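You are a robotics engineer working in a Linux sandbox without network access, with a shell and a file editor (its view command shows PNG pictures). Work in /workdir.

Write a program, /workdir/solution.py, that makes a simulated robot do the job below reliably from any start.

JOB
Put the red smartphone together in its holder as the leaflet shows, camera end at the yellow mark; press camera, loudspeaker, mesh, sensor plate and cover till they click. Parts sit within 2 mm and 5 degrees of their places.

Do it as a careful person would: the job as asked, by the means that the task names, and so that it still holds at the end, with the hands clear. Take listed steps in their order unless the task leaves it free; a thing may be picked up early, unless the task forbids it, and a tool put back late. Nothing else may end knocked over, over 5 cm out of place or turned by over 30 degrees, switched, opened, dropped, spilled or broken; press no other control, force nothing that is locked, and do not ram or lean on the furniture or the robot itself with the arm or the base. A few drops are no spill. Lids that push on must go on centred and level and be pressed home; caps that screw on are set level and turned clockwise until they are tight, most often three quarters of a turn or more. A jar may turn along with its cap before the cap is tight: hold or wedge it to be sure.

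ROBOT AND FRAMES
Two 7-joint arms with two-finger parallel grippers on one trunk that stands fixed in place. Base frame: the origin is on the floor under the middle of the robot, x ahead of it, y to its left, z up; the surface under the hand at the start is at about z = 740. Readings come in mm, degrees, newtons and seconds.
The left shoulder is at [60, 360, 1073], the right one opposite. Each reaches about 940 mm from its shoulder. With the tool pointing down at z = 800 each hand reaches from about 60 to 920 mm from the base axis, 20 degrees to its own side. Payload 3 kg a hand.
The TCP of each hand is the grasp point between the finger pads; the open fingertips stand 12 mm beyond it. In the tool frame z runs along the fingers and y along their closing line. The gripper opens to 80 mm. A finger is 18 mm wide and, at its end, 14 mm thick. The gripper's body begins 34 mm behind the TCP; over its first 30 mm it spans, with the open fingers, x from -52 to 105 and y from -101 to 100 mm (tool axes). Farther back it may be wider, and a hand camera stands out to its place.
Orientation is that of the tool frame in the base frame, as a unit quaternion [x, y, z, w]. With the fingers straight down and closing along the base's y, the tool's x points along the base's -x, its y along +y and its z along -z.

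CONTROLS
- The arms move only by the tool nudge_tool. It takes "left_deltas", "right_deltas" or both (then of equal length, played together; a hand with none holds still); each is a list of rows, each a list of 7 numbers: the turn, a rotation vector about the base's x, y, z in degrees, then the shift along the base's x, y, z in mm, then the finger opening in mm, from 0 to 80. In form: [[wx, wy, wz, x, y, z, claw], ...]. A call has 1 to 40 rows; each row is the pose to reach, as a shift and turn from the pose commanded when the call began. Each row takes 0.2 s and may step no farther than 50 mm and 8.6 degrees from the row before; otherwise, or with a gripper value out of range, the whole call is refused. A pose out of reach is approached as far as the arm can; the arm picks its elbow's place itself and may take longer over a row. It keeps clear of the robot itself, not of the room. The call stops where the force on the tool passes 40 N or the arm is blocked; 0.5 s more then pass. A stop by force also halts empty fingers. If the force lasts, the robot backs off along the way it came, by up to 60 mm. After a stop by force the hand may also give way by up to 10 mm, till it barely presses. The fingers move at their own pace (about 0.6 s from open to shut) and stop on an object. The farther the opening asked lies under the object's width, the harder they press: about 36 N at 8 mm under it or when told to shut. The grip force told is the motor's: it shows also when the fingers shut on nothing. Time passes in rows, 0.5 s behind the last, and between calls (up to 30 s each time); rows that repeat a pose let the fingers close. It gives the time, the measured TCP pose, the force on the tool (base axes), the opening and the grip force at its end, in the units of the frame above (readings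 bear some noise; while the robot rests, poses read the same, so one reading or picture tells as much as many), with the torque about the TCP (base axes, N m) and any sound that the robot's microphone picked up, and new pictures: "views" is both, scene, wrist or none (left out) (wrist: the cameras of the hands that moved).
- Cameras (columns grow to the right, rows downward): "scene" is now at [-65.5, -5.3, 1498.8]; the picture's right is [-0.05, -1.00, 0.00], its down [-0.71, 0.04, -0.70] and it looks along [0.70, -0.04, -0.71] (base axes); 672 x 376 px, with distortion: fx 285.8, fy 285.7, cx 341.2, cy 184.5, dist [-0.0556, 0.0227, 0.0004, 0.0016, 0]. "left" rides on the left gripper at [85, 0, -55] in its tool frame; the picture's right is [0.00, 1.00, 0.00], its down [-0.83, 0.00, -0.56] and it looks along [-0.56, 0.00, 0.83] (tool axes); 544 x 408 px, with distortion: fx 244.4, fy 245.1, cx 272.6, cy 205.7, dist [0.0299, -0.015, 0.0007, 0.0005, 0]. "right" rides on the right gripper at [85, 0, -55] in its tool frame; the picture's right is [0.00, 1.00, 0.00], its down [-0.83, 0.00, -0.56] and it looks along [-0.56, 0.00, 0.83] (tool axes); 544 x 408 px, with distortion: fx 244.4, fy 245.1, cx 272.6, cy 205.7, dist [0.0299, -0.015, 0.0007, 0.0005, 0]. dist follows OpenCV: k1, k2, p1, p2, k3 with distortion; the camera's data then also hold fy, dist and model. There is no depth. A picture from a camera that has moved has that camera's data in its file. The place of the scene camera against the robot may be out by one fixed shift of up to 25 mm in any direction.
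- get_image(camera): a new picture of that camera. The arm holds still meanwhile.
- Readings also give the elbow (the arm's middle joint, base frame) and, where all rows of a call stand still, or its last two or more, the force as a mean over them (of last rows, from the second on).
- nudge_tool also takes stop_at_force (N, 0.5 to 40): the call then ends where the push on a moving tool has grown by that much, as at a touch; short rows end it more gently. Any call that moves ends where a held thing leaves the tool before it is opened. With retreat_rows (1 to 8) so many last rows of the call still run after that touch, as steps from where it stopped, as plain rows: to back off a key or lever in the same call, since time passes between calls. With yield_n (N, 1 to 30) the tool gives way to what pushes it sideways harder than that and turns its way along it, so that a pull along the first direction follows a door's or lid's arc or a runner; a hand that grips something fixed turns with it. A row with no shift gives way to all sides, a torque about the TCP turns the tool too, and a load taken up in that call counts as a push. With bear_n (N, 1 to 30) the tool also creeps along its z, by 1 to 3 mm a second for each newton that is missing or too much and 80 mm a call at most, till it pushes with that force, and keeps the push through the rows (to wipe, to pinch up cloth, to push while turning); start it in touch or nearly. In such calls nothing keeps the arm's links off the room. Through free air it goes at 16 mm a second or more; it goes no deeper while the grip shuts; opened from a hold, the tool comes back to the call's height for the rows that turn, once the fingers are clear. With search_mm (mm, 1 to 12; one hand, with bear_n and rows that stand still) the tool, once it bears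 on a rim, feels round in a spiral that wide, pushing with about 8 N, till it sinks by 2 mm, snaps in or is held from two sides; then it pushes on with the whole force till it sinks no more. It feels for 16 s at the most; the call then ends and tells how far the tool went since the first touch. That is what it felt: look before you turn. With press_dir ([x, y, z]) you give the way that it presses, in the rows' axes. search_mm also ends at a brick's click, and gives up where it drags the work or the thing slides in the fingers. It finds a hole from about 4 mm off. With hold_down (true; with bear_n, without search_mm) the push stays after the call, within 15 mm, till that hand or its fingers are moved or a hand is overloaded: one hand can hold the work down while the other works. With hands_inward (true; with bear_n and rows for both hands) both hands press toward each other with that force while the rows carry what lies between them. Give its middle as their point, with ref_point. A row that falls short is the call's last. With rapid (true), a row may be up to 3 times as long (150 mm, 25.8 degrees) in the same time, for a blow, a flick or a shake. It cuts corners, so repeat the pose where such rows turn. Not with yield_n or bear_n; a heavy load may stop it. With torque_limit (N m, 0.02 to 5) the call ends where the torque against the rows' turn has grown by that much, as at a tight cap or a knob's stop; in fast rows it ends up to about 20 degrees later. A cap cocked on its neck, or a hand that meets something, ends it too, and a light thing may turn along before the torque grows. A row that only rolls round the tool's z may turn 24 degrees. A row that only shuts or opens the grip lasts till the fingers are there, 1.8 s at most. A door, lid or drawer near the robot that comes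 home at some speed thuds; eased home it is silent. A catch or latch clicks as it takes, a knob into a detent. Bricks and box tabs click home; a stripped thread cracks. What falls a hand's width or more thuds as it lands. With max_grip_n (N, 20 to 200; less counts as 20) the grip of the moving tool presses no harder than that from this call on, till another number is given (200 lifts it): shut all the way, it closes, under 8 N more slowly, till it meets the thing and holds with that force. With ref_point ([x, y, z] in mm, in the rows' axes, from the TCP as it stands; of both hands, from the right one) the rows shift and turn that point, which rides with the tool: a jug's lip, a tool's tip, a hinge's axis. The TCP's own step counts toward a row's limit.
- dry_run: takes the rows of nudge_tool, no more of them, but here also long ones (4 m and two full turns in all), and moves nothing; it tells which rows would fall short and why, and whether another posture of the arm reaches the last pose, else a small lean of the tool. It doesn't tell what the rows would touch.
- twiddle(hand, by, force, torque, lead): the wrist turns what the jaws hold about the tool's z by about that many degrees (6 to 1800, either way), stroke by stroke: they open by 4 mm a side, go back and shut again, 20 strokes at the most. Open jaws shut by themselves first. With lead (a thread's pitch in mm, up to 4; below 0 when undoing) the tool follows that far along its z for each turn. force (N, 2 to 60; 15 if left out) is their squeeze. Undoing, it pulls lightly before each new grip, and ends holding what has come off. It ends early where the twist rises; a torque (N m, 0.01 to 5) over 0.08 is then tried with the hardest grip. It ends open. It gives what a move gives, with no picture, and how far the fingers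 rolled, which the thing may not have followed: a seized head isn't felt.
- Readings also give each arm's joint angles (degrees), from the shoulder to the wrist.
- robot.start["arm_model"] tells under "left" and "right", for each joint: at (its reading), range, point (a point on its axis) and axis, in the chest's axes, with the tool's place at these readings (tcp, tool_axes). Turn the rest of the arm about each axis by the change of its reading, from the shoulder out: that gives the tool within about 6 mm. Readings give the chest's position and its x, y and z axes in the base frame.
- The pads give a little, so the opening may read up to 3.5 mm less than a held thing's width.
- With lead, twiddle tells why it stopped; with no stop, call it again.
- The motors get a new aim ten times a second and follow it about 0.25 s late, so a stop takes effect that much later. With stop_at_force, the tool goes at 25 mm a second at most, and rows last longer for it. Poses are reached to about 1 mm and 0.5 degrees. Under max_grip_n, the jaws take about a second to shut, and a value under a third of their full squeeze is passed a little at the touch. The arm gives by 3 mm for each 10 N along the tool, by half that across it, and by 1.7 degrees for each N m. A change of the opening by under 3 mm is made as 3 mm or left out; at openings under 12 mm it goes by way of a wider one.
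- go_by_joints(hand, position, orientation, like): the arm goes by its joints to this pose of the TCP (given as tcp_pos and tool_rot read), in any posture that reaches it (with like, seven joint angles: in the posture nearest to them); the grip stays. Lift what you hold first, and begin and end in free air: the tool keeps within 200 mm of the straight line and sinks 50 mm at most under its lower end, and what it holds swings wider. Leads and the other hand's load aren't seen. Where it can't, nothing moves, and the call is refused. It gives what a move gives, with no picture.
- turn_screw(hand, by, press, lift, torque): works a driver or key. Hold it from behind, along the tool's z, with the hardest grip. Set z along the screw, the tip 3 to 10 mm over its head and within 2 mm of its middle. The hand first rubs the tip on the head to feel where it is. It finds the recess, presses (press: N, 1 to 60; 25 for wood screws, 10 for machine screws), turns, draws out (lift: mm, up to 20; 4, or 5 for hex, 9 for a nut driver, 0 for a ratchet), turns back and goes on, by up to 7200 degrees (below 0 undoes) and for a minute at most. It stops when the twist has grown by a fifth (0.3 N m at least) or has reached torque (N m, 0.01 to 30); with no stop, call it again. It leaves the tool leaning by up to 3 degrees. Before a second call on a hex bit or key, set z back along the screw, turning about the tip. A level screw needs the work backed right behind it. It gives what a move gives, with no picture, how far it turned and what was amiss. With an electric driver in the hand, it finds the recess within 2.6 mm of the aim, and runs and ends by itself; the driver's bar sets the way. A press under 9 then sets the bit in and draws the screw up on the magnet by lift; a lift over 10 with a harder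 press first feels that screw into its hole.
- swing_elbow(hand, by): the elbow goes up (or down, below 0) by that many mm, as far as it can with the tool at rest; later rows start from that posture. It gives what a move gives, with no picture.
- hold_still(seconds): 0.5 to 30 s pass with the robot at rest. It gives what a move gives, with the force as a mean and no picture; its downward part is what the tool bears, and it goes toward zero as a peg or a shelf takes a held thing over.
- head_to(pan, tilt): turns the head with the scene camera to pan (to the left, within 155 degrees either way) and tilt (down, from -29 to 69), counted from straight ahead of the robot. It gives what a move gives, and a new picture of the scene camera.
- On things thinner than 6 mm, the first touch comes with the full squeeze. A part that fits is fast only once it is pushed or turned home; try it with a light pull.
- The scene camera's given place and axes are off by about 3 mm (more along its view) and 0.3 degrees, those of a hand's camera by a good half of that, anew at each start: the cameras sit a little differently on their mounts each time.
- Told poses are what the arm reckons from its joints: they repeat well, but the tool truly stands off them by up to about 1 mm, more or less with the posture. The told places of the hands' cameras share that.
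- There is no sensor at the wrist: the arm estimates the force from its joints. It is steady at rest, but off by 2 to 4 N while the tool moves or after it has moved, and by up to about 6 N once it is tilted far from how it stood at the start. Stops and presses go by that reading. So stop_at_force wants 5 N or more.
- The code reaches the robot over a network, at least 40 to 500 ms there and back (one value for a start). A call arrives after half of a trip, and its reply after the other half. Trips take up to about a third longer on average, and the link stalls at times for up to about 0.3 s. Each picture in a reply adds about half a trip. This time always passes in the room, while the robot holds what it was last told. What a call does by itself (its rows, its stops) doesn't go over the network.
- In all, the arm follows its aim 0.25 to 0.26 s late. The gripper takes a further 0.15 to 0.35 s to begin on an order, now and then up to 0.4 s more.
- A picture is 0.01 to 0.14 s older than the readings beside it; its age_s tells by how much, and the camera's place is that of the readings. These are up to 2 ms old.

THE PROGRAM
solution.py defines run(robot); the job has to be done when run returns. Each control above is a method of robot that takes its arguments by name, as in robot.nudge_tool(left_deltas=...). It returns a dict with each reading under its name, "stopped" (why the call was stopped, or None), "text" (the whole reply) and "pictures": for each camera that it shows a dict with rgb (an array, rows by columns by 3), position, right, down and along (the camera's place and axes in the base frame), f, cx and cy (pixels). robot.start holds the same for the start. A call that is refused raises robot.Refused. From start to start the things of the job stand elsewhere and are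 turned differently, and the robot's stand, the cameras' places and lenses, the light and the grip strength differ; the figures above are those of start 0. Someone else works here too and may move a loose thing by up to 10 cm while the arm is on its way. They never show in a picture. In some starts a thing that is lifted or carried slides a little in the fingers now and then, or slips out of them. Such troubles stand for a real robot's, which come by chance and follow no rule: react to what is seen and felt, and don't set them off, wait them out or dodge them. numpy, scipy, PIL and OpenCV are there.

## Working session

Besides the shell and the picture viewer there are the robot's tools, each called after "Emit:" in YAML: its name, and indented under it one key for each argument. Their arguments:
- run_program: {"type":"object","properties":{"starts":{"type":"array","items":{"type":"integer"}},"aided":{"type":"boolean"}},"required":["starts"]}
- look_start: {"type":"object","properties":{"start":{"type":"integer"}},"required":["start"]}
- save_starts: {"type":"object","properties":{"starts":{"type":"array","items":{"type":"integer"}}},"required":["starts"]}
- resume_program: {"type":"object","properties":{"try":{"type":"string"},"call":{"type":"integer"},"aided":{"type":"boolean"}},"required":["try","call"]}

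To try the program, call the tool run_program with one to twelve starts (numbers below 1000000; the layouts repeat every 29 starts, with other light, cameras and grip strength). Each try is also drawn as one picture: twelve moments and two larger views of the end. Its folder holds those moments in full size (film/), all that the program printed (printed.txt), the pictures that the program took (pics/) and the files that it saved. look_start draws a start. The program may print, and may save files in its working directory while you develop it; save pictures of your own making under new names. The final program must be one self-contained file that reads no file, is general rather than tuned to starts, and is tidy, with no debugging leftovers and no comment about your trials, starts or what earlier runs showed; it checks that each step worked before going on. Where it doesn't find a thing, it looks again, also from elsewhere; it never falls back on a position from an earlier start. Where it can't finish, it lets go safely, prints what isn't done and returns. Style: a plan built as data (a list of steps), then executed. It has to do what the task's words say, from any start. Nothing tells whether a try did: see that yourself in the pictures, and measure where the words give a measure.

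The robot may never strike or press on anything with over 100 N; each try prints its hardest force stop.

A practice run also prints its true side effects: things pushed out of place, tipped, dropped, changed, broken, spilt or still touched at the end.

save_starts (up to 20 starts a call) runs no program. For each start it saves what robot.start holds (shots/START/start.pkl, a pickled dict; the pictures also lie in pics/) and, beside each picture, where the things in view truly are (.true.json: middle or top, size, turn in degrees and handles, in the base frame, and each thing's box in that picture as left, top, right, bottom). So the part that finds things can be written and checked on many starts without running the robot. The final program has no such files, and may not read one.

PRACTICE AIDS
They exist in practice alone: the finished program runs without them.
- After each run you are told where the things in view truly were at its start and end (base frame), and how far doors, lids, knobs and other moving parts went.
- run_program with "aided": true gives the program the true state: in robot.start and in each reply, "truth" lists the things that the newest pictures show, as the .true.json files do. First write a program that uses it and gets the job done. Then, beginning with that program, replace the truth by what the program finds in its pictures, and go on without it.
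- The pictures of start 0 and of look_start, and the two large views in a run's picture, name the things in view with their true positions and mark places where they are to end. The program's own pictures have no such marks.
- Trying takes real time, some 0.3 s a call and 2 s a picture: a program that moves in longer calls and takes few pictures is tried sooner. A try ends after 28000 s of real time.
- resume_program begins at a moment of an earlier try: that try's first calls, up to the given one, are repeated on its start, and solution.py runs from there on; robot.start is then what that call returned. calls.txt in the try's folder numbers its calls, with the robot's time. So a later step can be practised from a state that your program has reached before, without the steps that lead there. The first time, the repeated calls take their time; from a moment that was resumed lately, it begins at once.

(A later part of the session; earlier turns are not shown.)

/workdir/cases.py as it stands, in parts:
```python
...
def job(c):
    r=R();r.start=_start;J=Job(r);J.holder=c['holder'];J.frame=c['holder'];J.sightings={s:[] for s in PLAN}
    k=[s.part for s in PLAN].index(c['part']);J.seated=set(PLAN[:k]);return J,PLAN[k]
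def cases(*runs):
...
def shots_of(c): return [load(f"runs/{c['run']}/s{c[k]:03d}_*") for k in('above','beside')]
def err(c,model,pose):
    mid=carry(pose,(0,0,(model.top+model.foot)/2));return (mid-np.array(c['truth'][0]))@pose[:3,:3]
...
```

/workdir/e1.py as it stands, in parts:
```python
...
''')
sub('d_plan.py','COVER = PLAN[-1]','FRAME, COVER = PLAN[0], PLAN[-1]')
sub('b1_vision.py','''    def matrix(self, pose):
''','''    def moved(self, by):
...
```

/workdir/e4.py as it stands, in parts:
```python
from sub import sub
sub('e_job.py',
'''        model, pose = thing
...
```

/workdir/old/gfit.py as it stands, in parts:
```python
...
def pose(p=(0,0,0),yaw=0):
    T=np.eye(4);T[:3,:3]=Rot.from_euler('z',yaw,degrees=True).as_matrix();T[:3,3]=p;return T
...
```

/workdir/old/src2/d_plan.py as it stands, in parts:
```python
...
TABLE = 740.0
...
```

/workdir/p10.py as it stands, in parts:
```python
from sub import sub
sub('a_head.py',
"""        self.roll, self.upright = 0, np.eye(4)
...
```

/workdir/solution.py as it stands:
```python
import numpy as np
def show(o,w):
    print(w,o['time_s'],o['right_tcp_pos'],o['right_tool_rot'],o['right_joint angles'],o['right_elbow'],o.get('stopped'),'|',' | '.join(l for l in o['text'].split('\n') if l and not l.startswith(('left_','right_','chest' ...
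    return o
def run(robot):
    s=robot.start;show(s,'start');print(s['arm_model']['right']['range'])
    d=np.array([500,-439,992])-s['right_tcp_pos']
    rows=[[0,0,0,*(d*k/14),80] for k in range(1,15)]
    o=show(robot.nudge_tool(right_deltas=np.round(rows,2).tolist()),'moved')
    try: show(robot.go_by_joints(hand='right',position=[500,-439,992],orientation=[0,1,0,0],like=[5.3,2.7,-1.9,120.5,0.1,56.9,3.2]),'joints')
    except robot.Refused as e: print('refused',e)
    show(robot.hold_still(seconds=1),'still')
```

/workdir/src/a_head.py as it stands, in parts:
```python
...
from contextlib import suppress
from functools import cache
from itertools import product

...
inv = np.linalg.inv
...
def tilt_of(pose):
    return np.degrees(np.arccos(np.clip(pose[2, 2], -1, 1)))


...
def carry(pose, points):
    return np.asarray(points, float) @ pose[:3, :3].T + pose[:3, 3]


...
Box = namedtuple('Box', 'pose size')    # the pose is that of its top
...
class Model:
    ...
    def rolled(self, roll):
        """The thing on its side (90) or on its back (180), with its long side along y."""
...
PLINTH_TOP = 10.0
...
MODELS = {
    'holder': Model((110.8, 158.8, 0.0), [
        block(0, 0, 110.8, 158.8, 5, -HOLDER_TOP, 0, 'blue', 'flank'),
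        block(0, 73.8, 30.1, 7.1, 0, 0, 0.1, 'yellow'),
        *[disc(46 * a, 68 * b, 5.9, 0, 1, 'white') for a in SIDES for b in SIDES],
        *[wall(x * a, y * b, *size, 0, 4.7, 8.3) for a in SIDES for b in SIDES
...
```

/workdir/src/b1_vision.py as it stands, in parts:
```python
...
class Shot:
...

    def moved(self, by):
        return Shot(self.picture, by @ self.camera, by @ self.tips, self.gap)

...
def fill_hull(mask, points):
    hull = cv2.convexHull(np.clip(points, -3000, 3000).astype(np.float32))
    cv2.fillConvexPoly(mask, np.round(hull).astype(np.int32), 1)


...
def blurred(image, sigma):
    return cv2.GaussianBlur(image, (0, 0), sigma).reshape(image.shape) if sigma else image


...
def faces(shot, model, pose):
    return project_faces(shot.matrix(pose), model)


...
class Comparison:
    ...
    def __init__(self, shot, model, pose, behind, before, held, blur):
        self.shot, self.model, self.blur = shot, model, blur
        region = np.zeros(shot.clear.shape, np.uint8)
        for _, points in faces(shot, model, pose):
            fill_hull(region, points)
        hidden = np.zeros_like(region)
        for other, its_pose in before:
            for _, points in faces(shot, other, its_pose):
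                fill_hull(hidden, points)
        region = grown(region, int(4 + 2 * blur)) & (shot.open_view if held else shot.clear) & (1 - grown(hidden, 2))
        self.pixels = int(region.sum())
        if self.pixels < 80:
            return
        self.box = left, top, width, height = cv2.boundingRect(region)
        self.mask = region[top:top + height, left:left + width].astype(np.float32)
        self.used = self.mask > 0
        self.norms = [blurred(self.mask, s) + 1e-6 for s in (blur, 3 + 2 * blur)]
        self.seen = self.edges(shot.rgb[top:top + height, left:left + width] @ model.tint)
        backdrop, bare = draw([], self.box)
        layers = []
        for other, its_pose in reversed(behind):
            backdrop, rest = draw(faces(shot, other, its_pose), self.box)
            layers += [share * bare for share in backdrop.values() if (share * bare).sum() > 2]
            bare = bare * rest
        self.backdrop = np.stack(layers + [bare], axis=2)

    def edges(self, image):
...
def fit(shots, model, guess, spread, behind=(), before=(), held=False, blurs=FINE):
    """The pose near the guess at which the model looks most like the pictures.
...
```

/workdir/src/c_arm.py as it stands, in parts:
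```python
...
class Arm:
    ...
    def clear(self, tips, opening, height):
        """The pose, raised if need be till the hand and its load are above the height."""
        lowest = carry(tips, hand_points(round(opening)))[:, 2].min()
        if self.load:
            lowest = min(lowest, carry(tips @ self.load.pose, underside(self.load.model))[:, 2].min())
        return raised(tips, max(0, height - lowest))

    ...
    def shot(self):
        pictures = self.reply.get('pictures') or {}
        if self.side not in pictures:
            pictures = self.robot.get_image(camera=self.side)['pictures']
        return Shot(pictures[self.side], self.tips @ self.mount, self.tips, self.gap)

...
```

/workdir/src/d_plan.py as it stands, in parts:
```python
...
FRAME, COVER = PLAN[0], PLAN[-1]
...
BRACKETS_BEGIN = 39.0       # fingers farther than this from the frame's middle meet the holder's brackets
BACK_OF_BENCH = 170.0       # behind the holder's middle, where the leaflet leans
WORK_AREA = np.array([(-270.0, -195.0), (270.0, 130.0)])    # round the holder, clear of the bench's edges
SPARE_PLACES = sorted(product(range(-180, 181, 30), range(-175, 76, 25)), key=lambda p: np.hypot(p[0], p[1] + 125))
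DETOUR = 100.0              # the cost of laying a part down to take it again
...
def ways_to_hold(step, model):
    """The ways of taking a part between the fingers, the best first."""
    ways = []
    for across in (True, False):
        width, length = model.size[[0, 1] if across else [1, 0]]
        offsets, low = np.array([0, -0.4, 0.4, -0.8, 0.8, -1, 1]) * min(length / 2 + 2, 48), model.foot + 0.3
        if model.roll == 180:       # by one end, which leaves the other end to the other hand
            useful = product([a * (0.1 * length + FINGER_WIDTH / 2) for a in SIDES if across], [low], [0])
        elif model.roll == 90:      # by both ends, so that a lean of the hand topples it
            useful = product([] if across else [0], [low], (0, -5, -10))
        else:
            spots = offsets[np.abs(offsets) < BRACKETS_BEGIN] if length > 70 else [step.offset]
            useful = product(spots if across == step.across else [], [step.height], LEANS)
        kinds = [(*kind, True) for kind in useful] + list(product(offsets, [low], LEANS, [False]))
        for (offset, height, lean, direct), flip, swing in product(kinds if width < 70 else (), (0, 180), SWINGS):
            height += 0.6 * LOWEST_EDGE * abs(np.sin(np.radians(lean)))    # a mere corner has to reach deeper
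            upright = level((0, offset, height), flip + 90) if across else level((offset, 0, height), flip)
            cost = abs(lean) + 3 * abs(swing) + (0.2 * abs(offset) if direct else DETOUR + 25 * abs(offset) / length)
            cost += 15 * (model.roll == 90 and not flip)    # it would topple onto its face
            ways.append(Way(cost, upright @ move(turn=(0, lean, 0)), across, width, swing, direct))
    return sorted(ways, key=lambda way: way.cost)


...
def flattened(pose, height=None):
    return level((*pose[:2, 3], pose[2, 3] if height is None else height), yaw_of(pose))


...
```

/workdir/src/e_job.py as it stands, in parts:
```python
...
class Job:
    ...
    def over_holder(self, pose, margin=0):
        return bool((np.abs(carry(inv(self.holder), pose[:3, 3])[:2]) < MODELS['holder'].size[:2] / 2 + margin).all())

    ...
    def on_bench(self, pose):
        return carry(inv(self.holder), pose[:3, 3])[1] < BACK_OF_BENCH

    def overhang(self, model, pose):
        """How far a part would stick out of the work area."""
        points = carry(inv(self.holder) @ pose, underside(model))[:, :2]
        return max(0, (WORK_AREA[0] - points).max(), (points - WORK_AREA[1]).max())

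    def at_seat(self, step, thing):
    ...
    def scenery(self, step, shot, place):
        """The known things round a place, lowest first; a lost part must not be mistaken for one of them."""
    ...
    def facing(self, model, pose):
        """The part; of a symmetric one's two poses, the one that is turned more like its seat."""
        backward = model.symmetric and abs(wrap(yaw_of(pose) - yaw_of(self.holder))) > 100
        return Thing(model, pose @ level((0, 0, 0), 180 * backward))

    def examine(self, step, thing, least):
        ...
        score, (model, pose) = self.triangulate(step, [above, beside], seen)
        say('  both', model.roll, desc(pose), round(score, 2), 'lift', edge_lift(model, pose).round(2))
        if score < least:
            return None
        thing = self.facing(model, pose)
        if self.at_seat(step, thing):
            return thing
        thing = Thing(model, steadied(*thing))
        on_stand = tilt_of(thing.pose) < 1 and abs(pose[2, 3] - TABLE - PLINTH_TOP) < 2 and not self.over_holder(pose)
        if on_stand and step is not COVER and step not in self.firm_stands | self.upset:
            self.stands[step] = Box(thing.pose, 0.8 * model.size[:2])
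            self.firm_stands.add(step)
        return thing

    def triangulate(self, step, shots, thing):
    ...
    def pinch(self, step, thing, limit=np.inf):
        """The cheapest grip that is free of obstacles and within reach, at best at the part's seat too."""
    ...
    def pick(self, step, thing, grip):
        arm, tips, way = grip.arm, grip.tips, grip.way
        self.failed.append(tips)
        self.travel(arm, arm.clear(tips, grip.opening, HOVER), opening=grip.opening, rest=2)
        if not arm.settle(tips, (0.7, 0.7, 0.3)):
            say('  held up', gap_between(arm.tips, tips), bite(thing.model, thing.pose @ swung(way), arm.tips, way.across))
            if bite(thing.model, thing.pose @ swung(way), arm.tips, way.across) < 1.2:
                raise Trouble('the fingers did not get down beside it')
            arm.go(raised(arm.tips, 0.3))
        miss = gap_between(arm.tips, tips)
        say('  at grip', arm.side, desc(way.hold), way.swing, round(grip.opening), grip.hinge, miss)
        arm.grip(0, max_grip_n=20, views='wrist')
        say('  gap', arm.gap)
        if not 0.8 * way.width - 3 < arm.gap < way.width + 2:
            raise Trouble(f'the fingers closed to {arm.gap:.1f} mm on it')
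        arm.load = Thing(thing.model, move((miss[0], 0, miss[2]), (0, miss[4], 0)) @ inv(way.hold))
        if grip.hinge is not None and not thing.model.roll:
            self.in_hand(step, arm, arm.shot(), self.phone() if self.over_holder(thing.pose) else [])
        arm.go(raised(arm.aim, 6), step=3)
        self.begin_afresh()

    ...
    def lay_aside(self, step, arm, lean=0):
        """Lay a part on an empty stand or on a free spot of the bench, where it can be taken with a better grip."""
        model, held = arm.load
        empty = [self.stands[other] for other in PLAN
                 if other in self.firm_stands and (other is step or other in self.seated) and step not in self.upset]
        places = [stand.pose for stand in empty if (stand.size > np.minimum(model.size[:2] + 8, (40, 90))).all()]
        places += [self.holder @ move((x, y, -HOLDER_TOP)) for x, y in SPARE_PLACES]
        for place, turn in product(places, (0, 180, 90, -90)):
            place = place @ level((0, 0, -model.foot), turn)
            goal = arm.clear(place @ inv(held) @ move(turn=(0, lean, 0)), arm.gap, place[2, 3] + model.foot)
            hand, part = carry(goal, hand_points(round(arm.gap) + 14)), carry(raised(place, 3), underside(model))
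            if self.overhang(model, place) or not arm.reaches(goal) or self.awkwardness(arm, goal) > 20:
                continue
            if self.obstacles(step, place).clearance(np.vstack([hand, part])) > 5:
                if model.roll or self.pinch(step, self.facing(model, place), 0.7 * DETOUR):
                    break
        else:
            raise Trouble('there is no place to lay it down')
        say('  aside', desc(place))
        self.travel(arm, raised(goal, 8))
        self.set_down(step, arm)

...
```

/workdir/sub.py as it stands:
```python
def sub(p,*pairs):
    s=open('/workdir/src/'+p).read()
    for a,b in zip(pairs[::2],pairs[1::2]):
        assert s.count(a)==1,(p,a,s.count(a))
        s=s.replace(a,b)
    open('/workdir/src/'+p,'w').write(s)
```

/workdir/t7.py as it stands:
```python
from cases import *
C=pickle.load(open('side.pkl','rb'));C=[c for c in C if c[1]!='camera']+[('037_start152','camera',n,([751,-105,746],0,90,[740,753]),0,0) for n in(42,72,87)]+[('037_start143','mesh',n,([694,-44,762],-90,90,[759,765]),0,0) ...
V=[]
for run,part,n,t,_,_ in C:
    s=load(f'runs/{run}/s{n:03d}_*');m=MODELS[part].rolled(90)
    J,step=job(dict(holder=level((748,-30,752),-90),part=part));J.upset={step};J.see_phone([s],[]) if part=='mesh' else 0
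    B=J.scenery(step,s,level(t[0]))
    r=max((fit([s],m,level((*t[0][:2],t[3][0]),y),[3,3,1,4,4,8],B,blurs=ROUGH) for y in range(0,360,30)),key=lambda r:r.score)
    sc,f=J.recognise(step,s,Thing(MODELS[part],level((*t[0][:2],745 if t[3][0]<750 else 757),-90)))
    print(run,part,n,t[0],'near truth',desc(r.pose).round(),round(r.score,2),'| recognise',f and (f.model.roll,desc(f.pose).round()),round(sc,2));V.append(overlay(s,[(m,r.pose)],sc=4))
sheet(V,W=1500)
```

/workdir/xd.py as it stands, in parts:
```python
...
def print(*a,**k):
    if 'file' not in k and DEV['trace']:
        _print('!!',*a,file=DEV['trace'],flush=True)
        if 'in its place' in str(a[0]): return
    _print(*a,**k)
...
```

View /workdir/m.png

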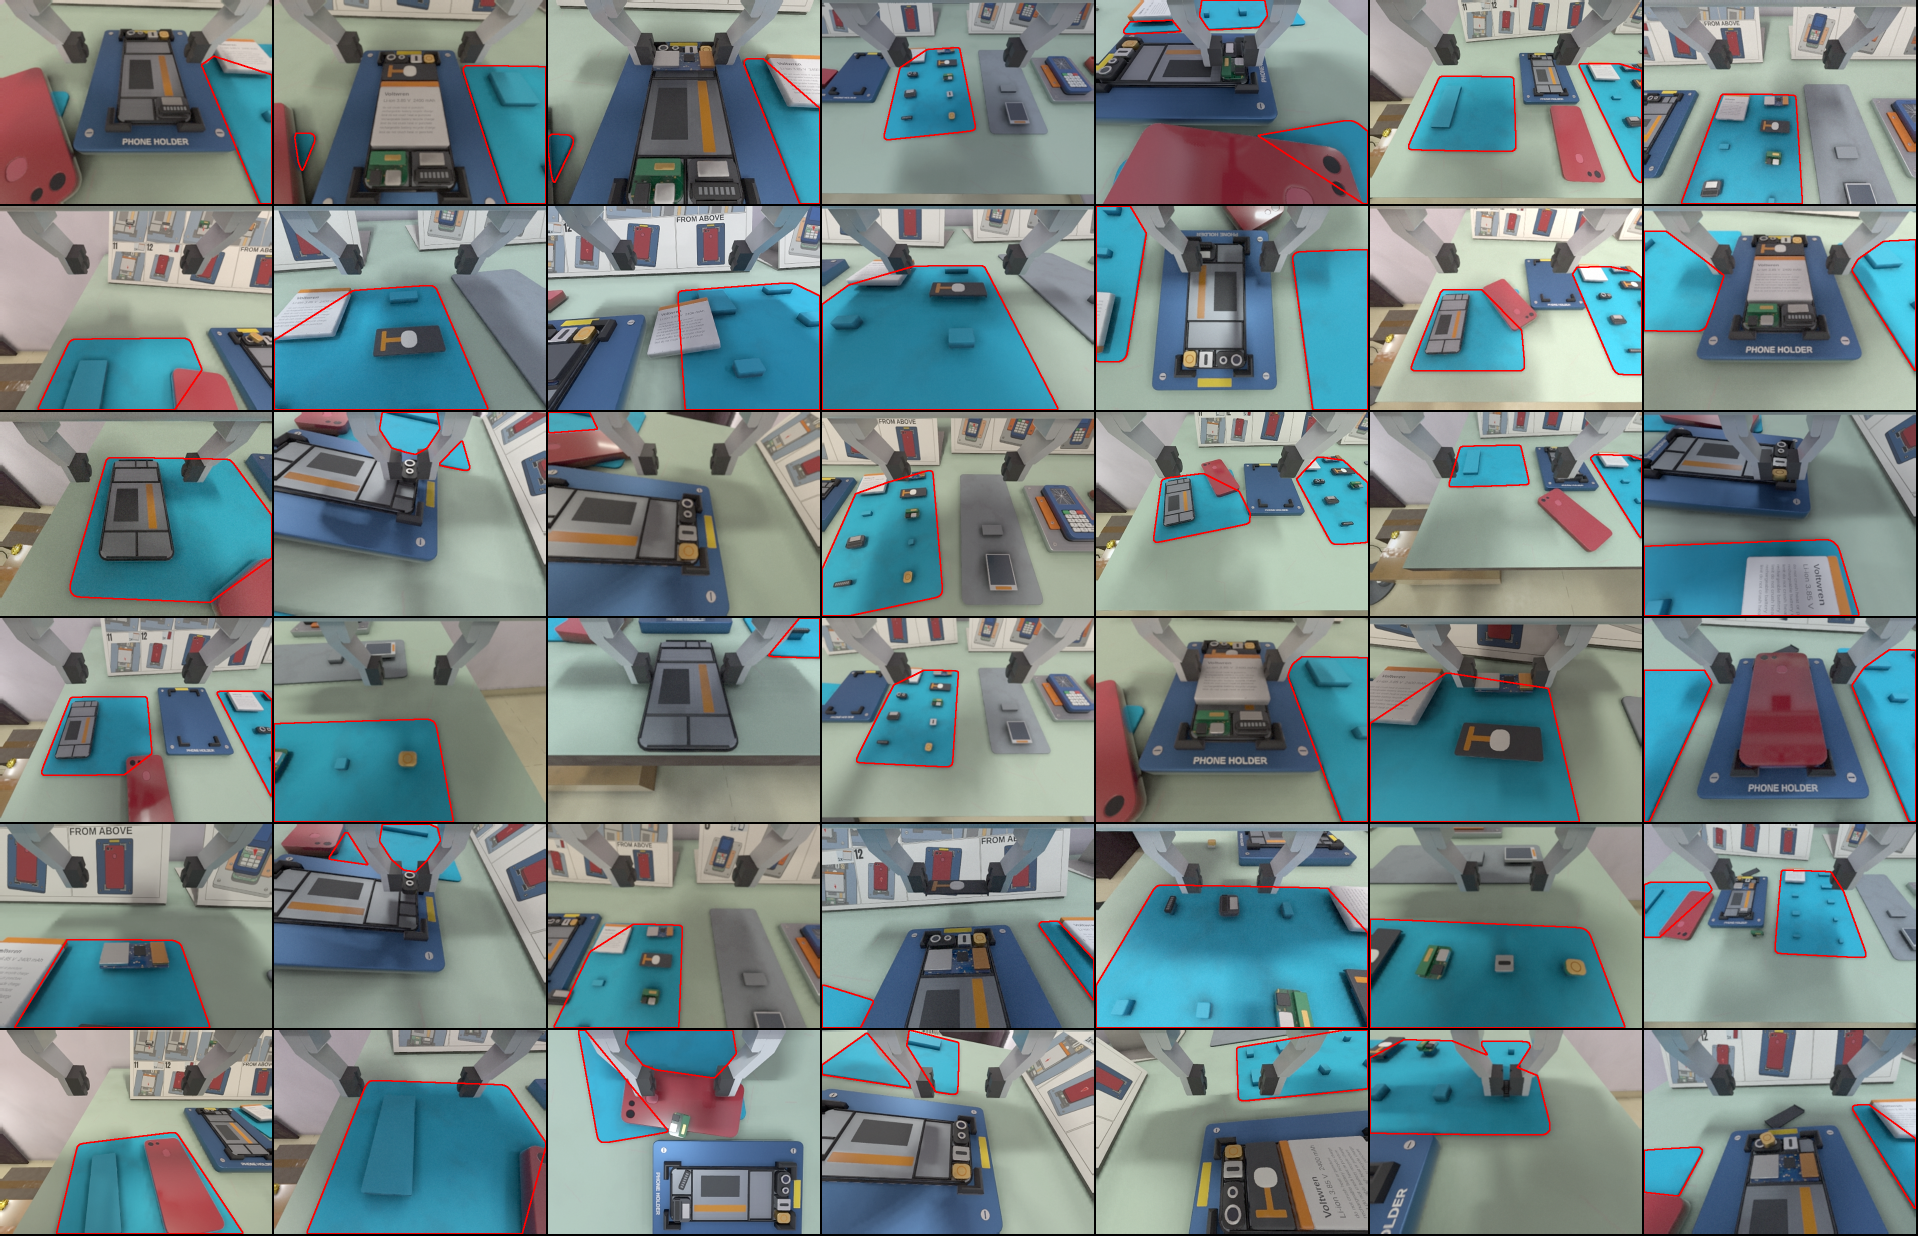

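```bash
cd /workdir && python - <<'E'
from sub import sub
sub('a_head.py',"from functools import cache\n","from functools import cache, cached_property\n")
sub('b1_vision.py',"""    def moved(self, by):
""","""    @cached_property
    def mats(self):
        \"\"\"Each pixel's share of the teal mats, also where something lies on them.\"\"\"
        red, green, blue = np.moveaxis(blurred(self.rgb, 0.7), 2, 0)
        teal = np.uint8(np.minimum(green, blue) > 2 * red + 5)
        mask = np.zeros_like(teal)
        for contour in cv2.findContours(teal, cv2.RETR_EXTERNAL, cv2.CHAIN_APPROX_SIMPLE)[0]:
            if cv2.contourArea(contour) > 1500:
                fill_hull(mask, contour)
        return blurred(np.float32(mask), 0.8)

    def moved(self, by):
""","""        self.backdrop = np.stack(layers + [bare], axis=2)
""","""        mat = bare * shot.mats[top:top + height, left:left + width] * model.small
        grounds = [mat, bare - mat] if 2 < mat.sum() < bare.sum() - 2 else [bare]
        self.backdrop = np.stack(layers + grounds, axis=2)
""")
sub('d_plan.py',"""BACK_OF_BENCH = 170.0       # behind the holder's middle, where the leaflet leans
WORK_AREA = np.array([(-270.0, -195.0), (270.0, 130.0)])    # round the holder, clear of the bench's edges
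""","""BACK_OF_BENCH = 170.0       # behind the holder's middle, where the leaflet leans
BENCH = np.array([(-295.0, -215.0), (420.0, BACK_OF_BENCH)])    # round the holder, which is screwed to it
""",
"""        offsets, low = np.array([0, -0.4, 0.4, -0.8, 0.8, -1, 1]) * min(length / 2 + 2, 48), model.foot + 0.3
""","""        offsets = np.array([0, -0.4, 0.4, -0.8, 0.8, -1, 1]) * min(length / 2 + 2, 48)
        low = model.foot + np.clip(model.size[2] - 4, 0.3, 1.5)
""")
sub('e_job.py',"""        return carry(inv(self.holder), pose[:3, 3])[1] < BACK_OF_BENCH
""","""        place = carry(inv(self.holder), pose[:3, 3])[:2]
        return bool(((BENCH[0] < place) & (place < BENCH[1])).all())
""",'''How far a part would stick out of the work area.''','''How much nearer than 20 mm a part would come to an edge of the bench.''',
"""        return max(0, (WORK_AREA[0] - points).max(), (points - WORK_AREA[1]).max())
""","""        return max(0, 20 - (points - BENCH[0]).min(), 20 - (BENCH[1] - points).min())
""",
"""                if model.roll or self.pinch(step, self.facing(model, place), 0.7 * DETOUR):
""","""                if lean or self.pinch(step, self.facing(model, place), 0.7 * DETOUR):
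""",
"""        if not 0.8 * way.width - 3 < arm.gap < way.width + 2:
""","""        if not 0.8 * way.width - 2 < arm.gap < way.width + 2:
""",
"""        on_stand = tilt_of(thing.pose) < 1 and abs(pose[2, 3] - TABLE - PLINTH_TOP) < 2 and not self.over_holder(pose)
        if on_stand and step is not COVER and step not in self.firm_stands | self.upset:
            self.stands[step] = Box(thing.pose, 0.8 * model.size[:2])
            self.firm_stands.add(step)
        return thing
""","""        on_stand = tilt_of(thing.pose) < 1 and abs(pose[2, 3] - TABLE - PLINTH_TOP) < 3 and not self.over_holder(pose)
        if on_stand and step is not COVER and step not in self.firm_stands | self.upset:
            # A thin part that is taken too high flips over, so the stand's known height sets a limit.
            thing = Thing(model, flattened(thing.pose, min(pose[2, 3], TABLE + PLINTH_TOP + 0.8)))
            self.stands[step] = Box(thing.pose, 0.8 * model.size[:2])
            self.firm_stands.add(step)
        return thing
""")
E
python t7.py; cat > t10.py <<'E'
from cases import *
C=[c for c in cases('02','03') if c['truth'] and MODELS[c['part']].small]
R=[]
for c in C:
    m=MODELS[c['part']];m=m.rolled(c['roll']) if c['roll'] else m
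    try: S=shots_of(c)
    except IndexError: continue
    def mixed(s):
        A=np.vstack([p for _,p in faces(s,m,c['pose'])]);lo=np.maximum(A.min(0)-8,0).astype(int);hi=(A.max(0)+8).astype(int);w=s.mats[lo[1]:hi[1],lo[0]:hi[0]]
        return w.size and 0.02<w.mean()<0.98
    if not any(map(mixed,S)): continue
    J,step=job(c);B=J.scenery(step,S[0],c['pose']);out=[]
    for on in(0,1):
        T=shots_of(c)
        if not on:
            for s in T: s.mats=np.zeros(s.clear.shape,np.float32)
        r=fit(T,m,c['pose'],[2,2,2,8,8,5],B);e=err(c,m,r.pose);out+=[r.score,np.hypot(*e[:2]),e[2]]
    R.append((c['part'],c['run'],c['above'],*out))
A=np.array([r[3:] for r in R]);good=A[:,1]<6
print(len(R),good.sum());print('true: score',A[good][:,[0,3]].mean(0),'xy',A[good][:,[1,4]].mean(0),'z',A[good][:,[2,5]].std(0));print('false: score',A[~good][:,[0,3]].mean(0))
for r in R:
    if r[4]<6 and (r[6]<r[3]-0.04 or r[7]>r[4]+0.4) or r[4]>=6: print(r[:3],np.round(r[3:],2))
E
python t10.py
```

```text
023_start30 port board 110 [650.0, -75.0, 749.0] near truth [650. -75. 740.  -0.   9.  -7.] 0.18 | recognise (90, array([665., -44., 766.,   2., -20.,   0.])) 0.28
028_start71 earpiece 139 [816.0, 0.0, 746.0] near truth [816.  -2. 739.   4.  11. 109.] 0.68 | recognise (90, array([817.,  -2., 736.,   3.,  13., 109.])) 0.67
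030_start67 earpiece 33 [770.0, -90.0, 746.0] near truth [770. -90. 740.  -1.   2.  90.] 0.76 | recognise (90, array([770., -91., 740.,  -1.,   4.,  90.])) 0.73
030_start67 earpiece 40 [626.0, -29.0, 746.0] near truth [626. -32. 744.   1.   8.  89.] 0.42 | recognise (90, array([628., -33., 747.,  -8.,   9.,  86.])) 0.38
037_start135 earpiece 61 [778.0, -103.0, 746.0] near truth [ 778. -103.  740.   -1.    2. -165.] 0.54 | recognise (180, array([801., -51., 749.,  -4.,   4.,  86.])) 0.57
037_start135 earpiece 64 [572.0, -60.0, 746.0] near truth [572. -62. 741.   1.  -6. -90.] 0.63 | recognise (90, array([573., -58., 741.,   9.,  13., -87.])) 0.57
037_start135 earpiece 90 [573.0, -61.0, 746.0] near truth [577. -58. 742.   9.  12. -88.] 0.57 | recognise (90, array([578., -57., 745.,  14.,  16., -86.])) 0.5
037_start143 mesh 94 [694.0, -44.0, 762.0] near truth [694. -42. 759.   0.   2.   0.] 0.52 | recognise (90, array([745., -57., 758., -10.,  12., -90.])) 0.16
037_start152 camera 42 [751, -105, 746] near truth [ 749. -107.  743.   -5.  -10.  -89.] 0.19 | recognise (180, array([811., -53., 742.,  11.,  20., 103.])) 0.11
037_start152 camera 72 [751, -105, 746] near truth [ 750. -107.  741.   -3.  -10.  -89.] 0.26 | recognise None 0
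037_start152 camera 87 [751, -105, 746] near truth [ 750. -107.  741.    1.  -11.  -90.] 0.31 | recognise (180, array([ 750., -104.,  744.,    3.,   -5.,   95.])) 0.1
037_start143 mesh 104 [694, -44, 762] near truth [694. -43. 759.   1.   1.   0.] 0.34 | recognise (90, array([701., -47., 745.,   0.,   5.,   0.])) 0.29
037_start143 mesh 111 [694, -44, 762] near truth [697. -42. 758.  -2.   3.  -1.] 0.22 | recognise (180, array([721., -22., 758.,  -4.,  -4.,  -1.])) 0.14
86 78
true: score [0.6  0.63] xy [0.75 0.76] z [0.74 0.74]
false: score [-0.03 -0.17]
('loudspeaker', '026_start17', 314) [ -0.47 344.04 -55.18  -0.62 342.36 -61.49]
('main board', '029_start48', 68) [ -0.16 508.65  92.52  -0.22 507.85  96.42]
('main board', '029_start48', 78) [  0.21 118.96 -19.5    0.05 118.84 -20.1 ]
('mesh', '032_start114', 62) [ 0.17 34.15 -2.01 -0.29 34.54 -4.54]
('mesh', '032_start114', 66) [ -0.45 302.26  -9.47  -0.5  301.9  -35.17]
('mesh', '035_start115', 72) [-0.48 81.16 28.38 -0.58 81.39 27.38]
('mesh', '037_start143', 126) [  0.46 305.83  66.48   0.45 305.5   68.18]
('mesh', '037_start143', 130) [  0.49 304.36  65.24   0.37 304.64  64.25]
```

```bash
cd /workdir && cp old/final_v2.py solution.py && ls && wc -l src/* && cat fin.py mk.sh sub.py
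```

```text
Ml.npy
Mr.npy
a1.py
after.txt
aside.py
base.py
before.txt
cases.py
chk.py
chk119.py
dev.py
devhooks.py
e1.py
e2.py
e3.py
e4.py
f.sh
fin.py
g.sh
geo.py
h.sh
holders.pkl
k.sh
lay.py
m.png
m2.png
mk.sh
mont.py
old
p1.py
p10.py
p11.py
p12.py
p13.py
p2.py
p3.py
p4.py
p5.py
p6.py
p7.py
p8.py
p9.py
pics
r1.pkl
r2.pkl
runs
shots
show.py
side.pkl
solution.py
src
st.py
st2.py
start0
sub.py
t1.py
t10.py
t11.py
t12.py
t13.py
t14.py
t15.py
t16.py
t17.py
t18.py
t19.py
t2.py
t20.py
t21.py
t22.py
t23.py
t24.py
t25.py
t26.py
t27.py
t28.py
t29.py
t3.py
t30.py
t31.py
t32.py
t33.py
t34.py
t35.py
t36.py
t37.py
t38.py
t39.py
t4.py
t40.py
t5.py
t6.py
t7.py
t8.py
t9.py
tab.py
top.py
v1.py
v119.py
v2.py
v3.py
v4.py
v5.py
vs.py
x1.py
x2.py
x3.py
x4.py
x5.py
x6.py
x7.py
x8.py
xc.py
xd.py
xf.py
xg.py
xh.py
  248 src/a_head.py
  234 src/b1_vision.py
   82 src/b2_spot.py
  183 src/c_arm.py
  135 src/d_plan.py
  673 src/e_job.py
 1555 total
import glob,re,ast,sys
s=''.join(open(f).read() for f in sorted(glob.glob('/workdir/src/[a-e]*.py')))
s=s.replace("def say(*words):\n    pass\n\n\n","")
s=''.join(l for l in s.splitlines(True) if not re.search(r'(^\s*|: )say\(',l))
s=re.sub(r'\n+(# -{20})',r'\n\n\n\1',s)
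tree=ast.parse(s)
open(sys.argv[1] if len(sys.argv)>1 else '/workdir/solution.py','w').write(s)
for n,l in enumerate(s.split('\n'),1):
    if len(l)>120: print('long',n,len(l),l.strip()[:60])
names=[n.id for n in ast.walk(tree) if isinstance(n,ast.Name) and isinstance(n.ctx,ast.Load)]+[n.attr for n in ast.walk(tree) if isinstance(n,ast.Attribute) and isinstance(n.ctx,ast.Load)]
for n in ast.walk(tree):
    if isinstance(n,(ast.FunctionDef,ast.ClassDef)) and n.name not in names and n.name not in('run','__init__'): print('unused def',n.name)
    if isinstance(n,ast.Attribute) and isinstance(n.ctx,ast.Store) and n.attr not in names: print('unused attr',n.attr)
    if isinstance(n,ast.alias) and (n.asname or n.name) not in names: print('unused import',n.name)
    if isinstance(n,ast.FunctionDef):
        used={m.id for m in ast.walk(n) if isinstance(m,ast.Name) and isinstance(m.ctx,ast.Load)}
        for v in {m.id for m in ast.walk(n) if isinstance(m,ast.Name) and isinstance(m.ctx,ast.Store)}|{a.arg for a in n.args.args}:
            if v not in used and v not in('_','self'): print('unused local',n.name,v)
for n in tree.body:
    if isinstance(n,ast.Assign):
        for m in ast.walk(n.targets[0]):
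            if isinstance(m,ast.Name) and m.id not in names: print('unused const',m.id)
print(len(s.split('\n')),'lines')
#!/bin/bash
# mk.sh experiment.py  -> development build
cat src/[a-e]*.py devhooks.py "$@" > solution.py
def sub(p,*pairs):
    s=open('/workdir/src/'+p).read()
    for a,b in zip(pairs[::2],pairs[1::2]):
        assert s.count(a)==1,(p,a,s.count(a))
        s=s.replace(a,b)
    open('/workdir/src/'+p,'w').write(s)
```

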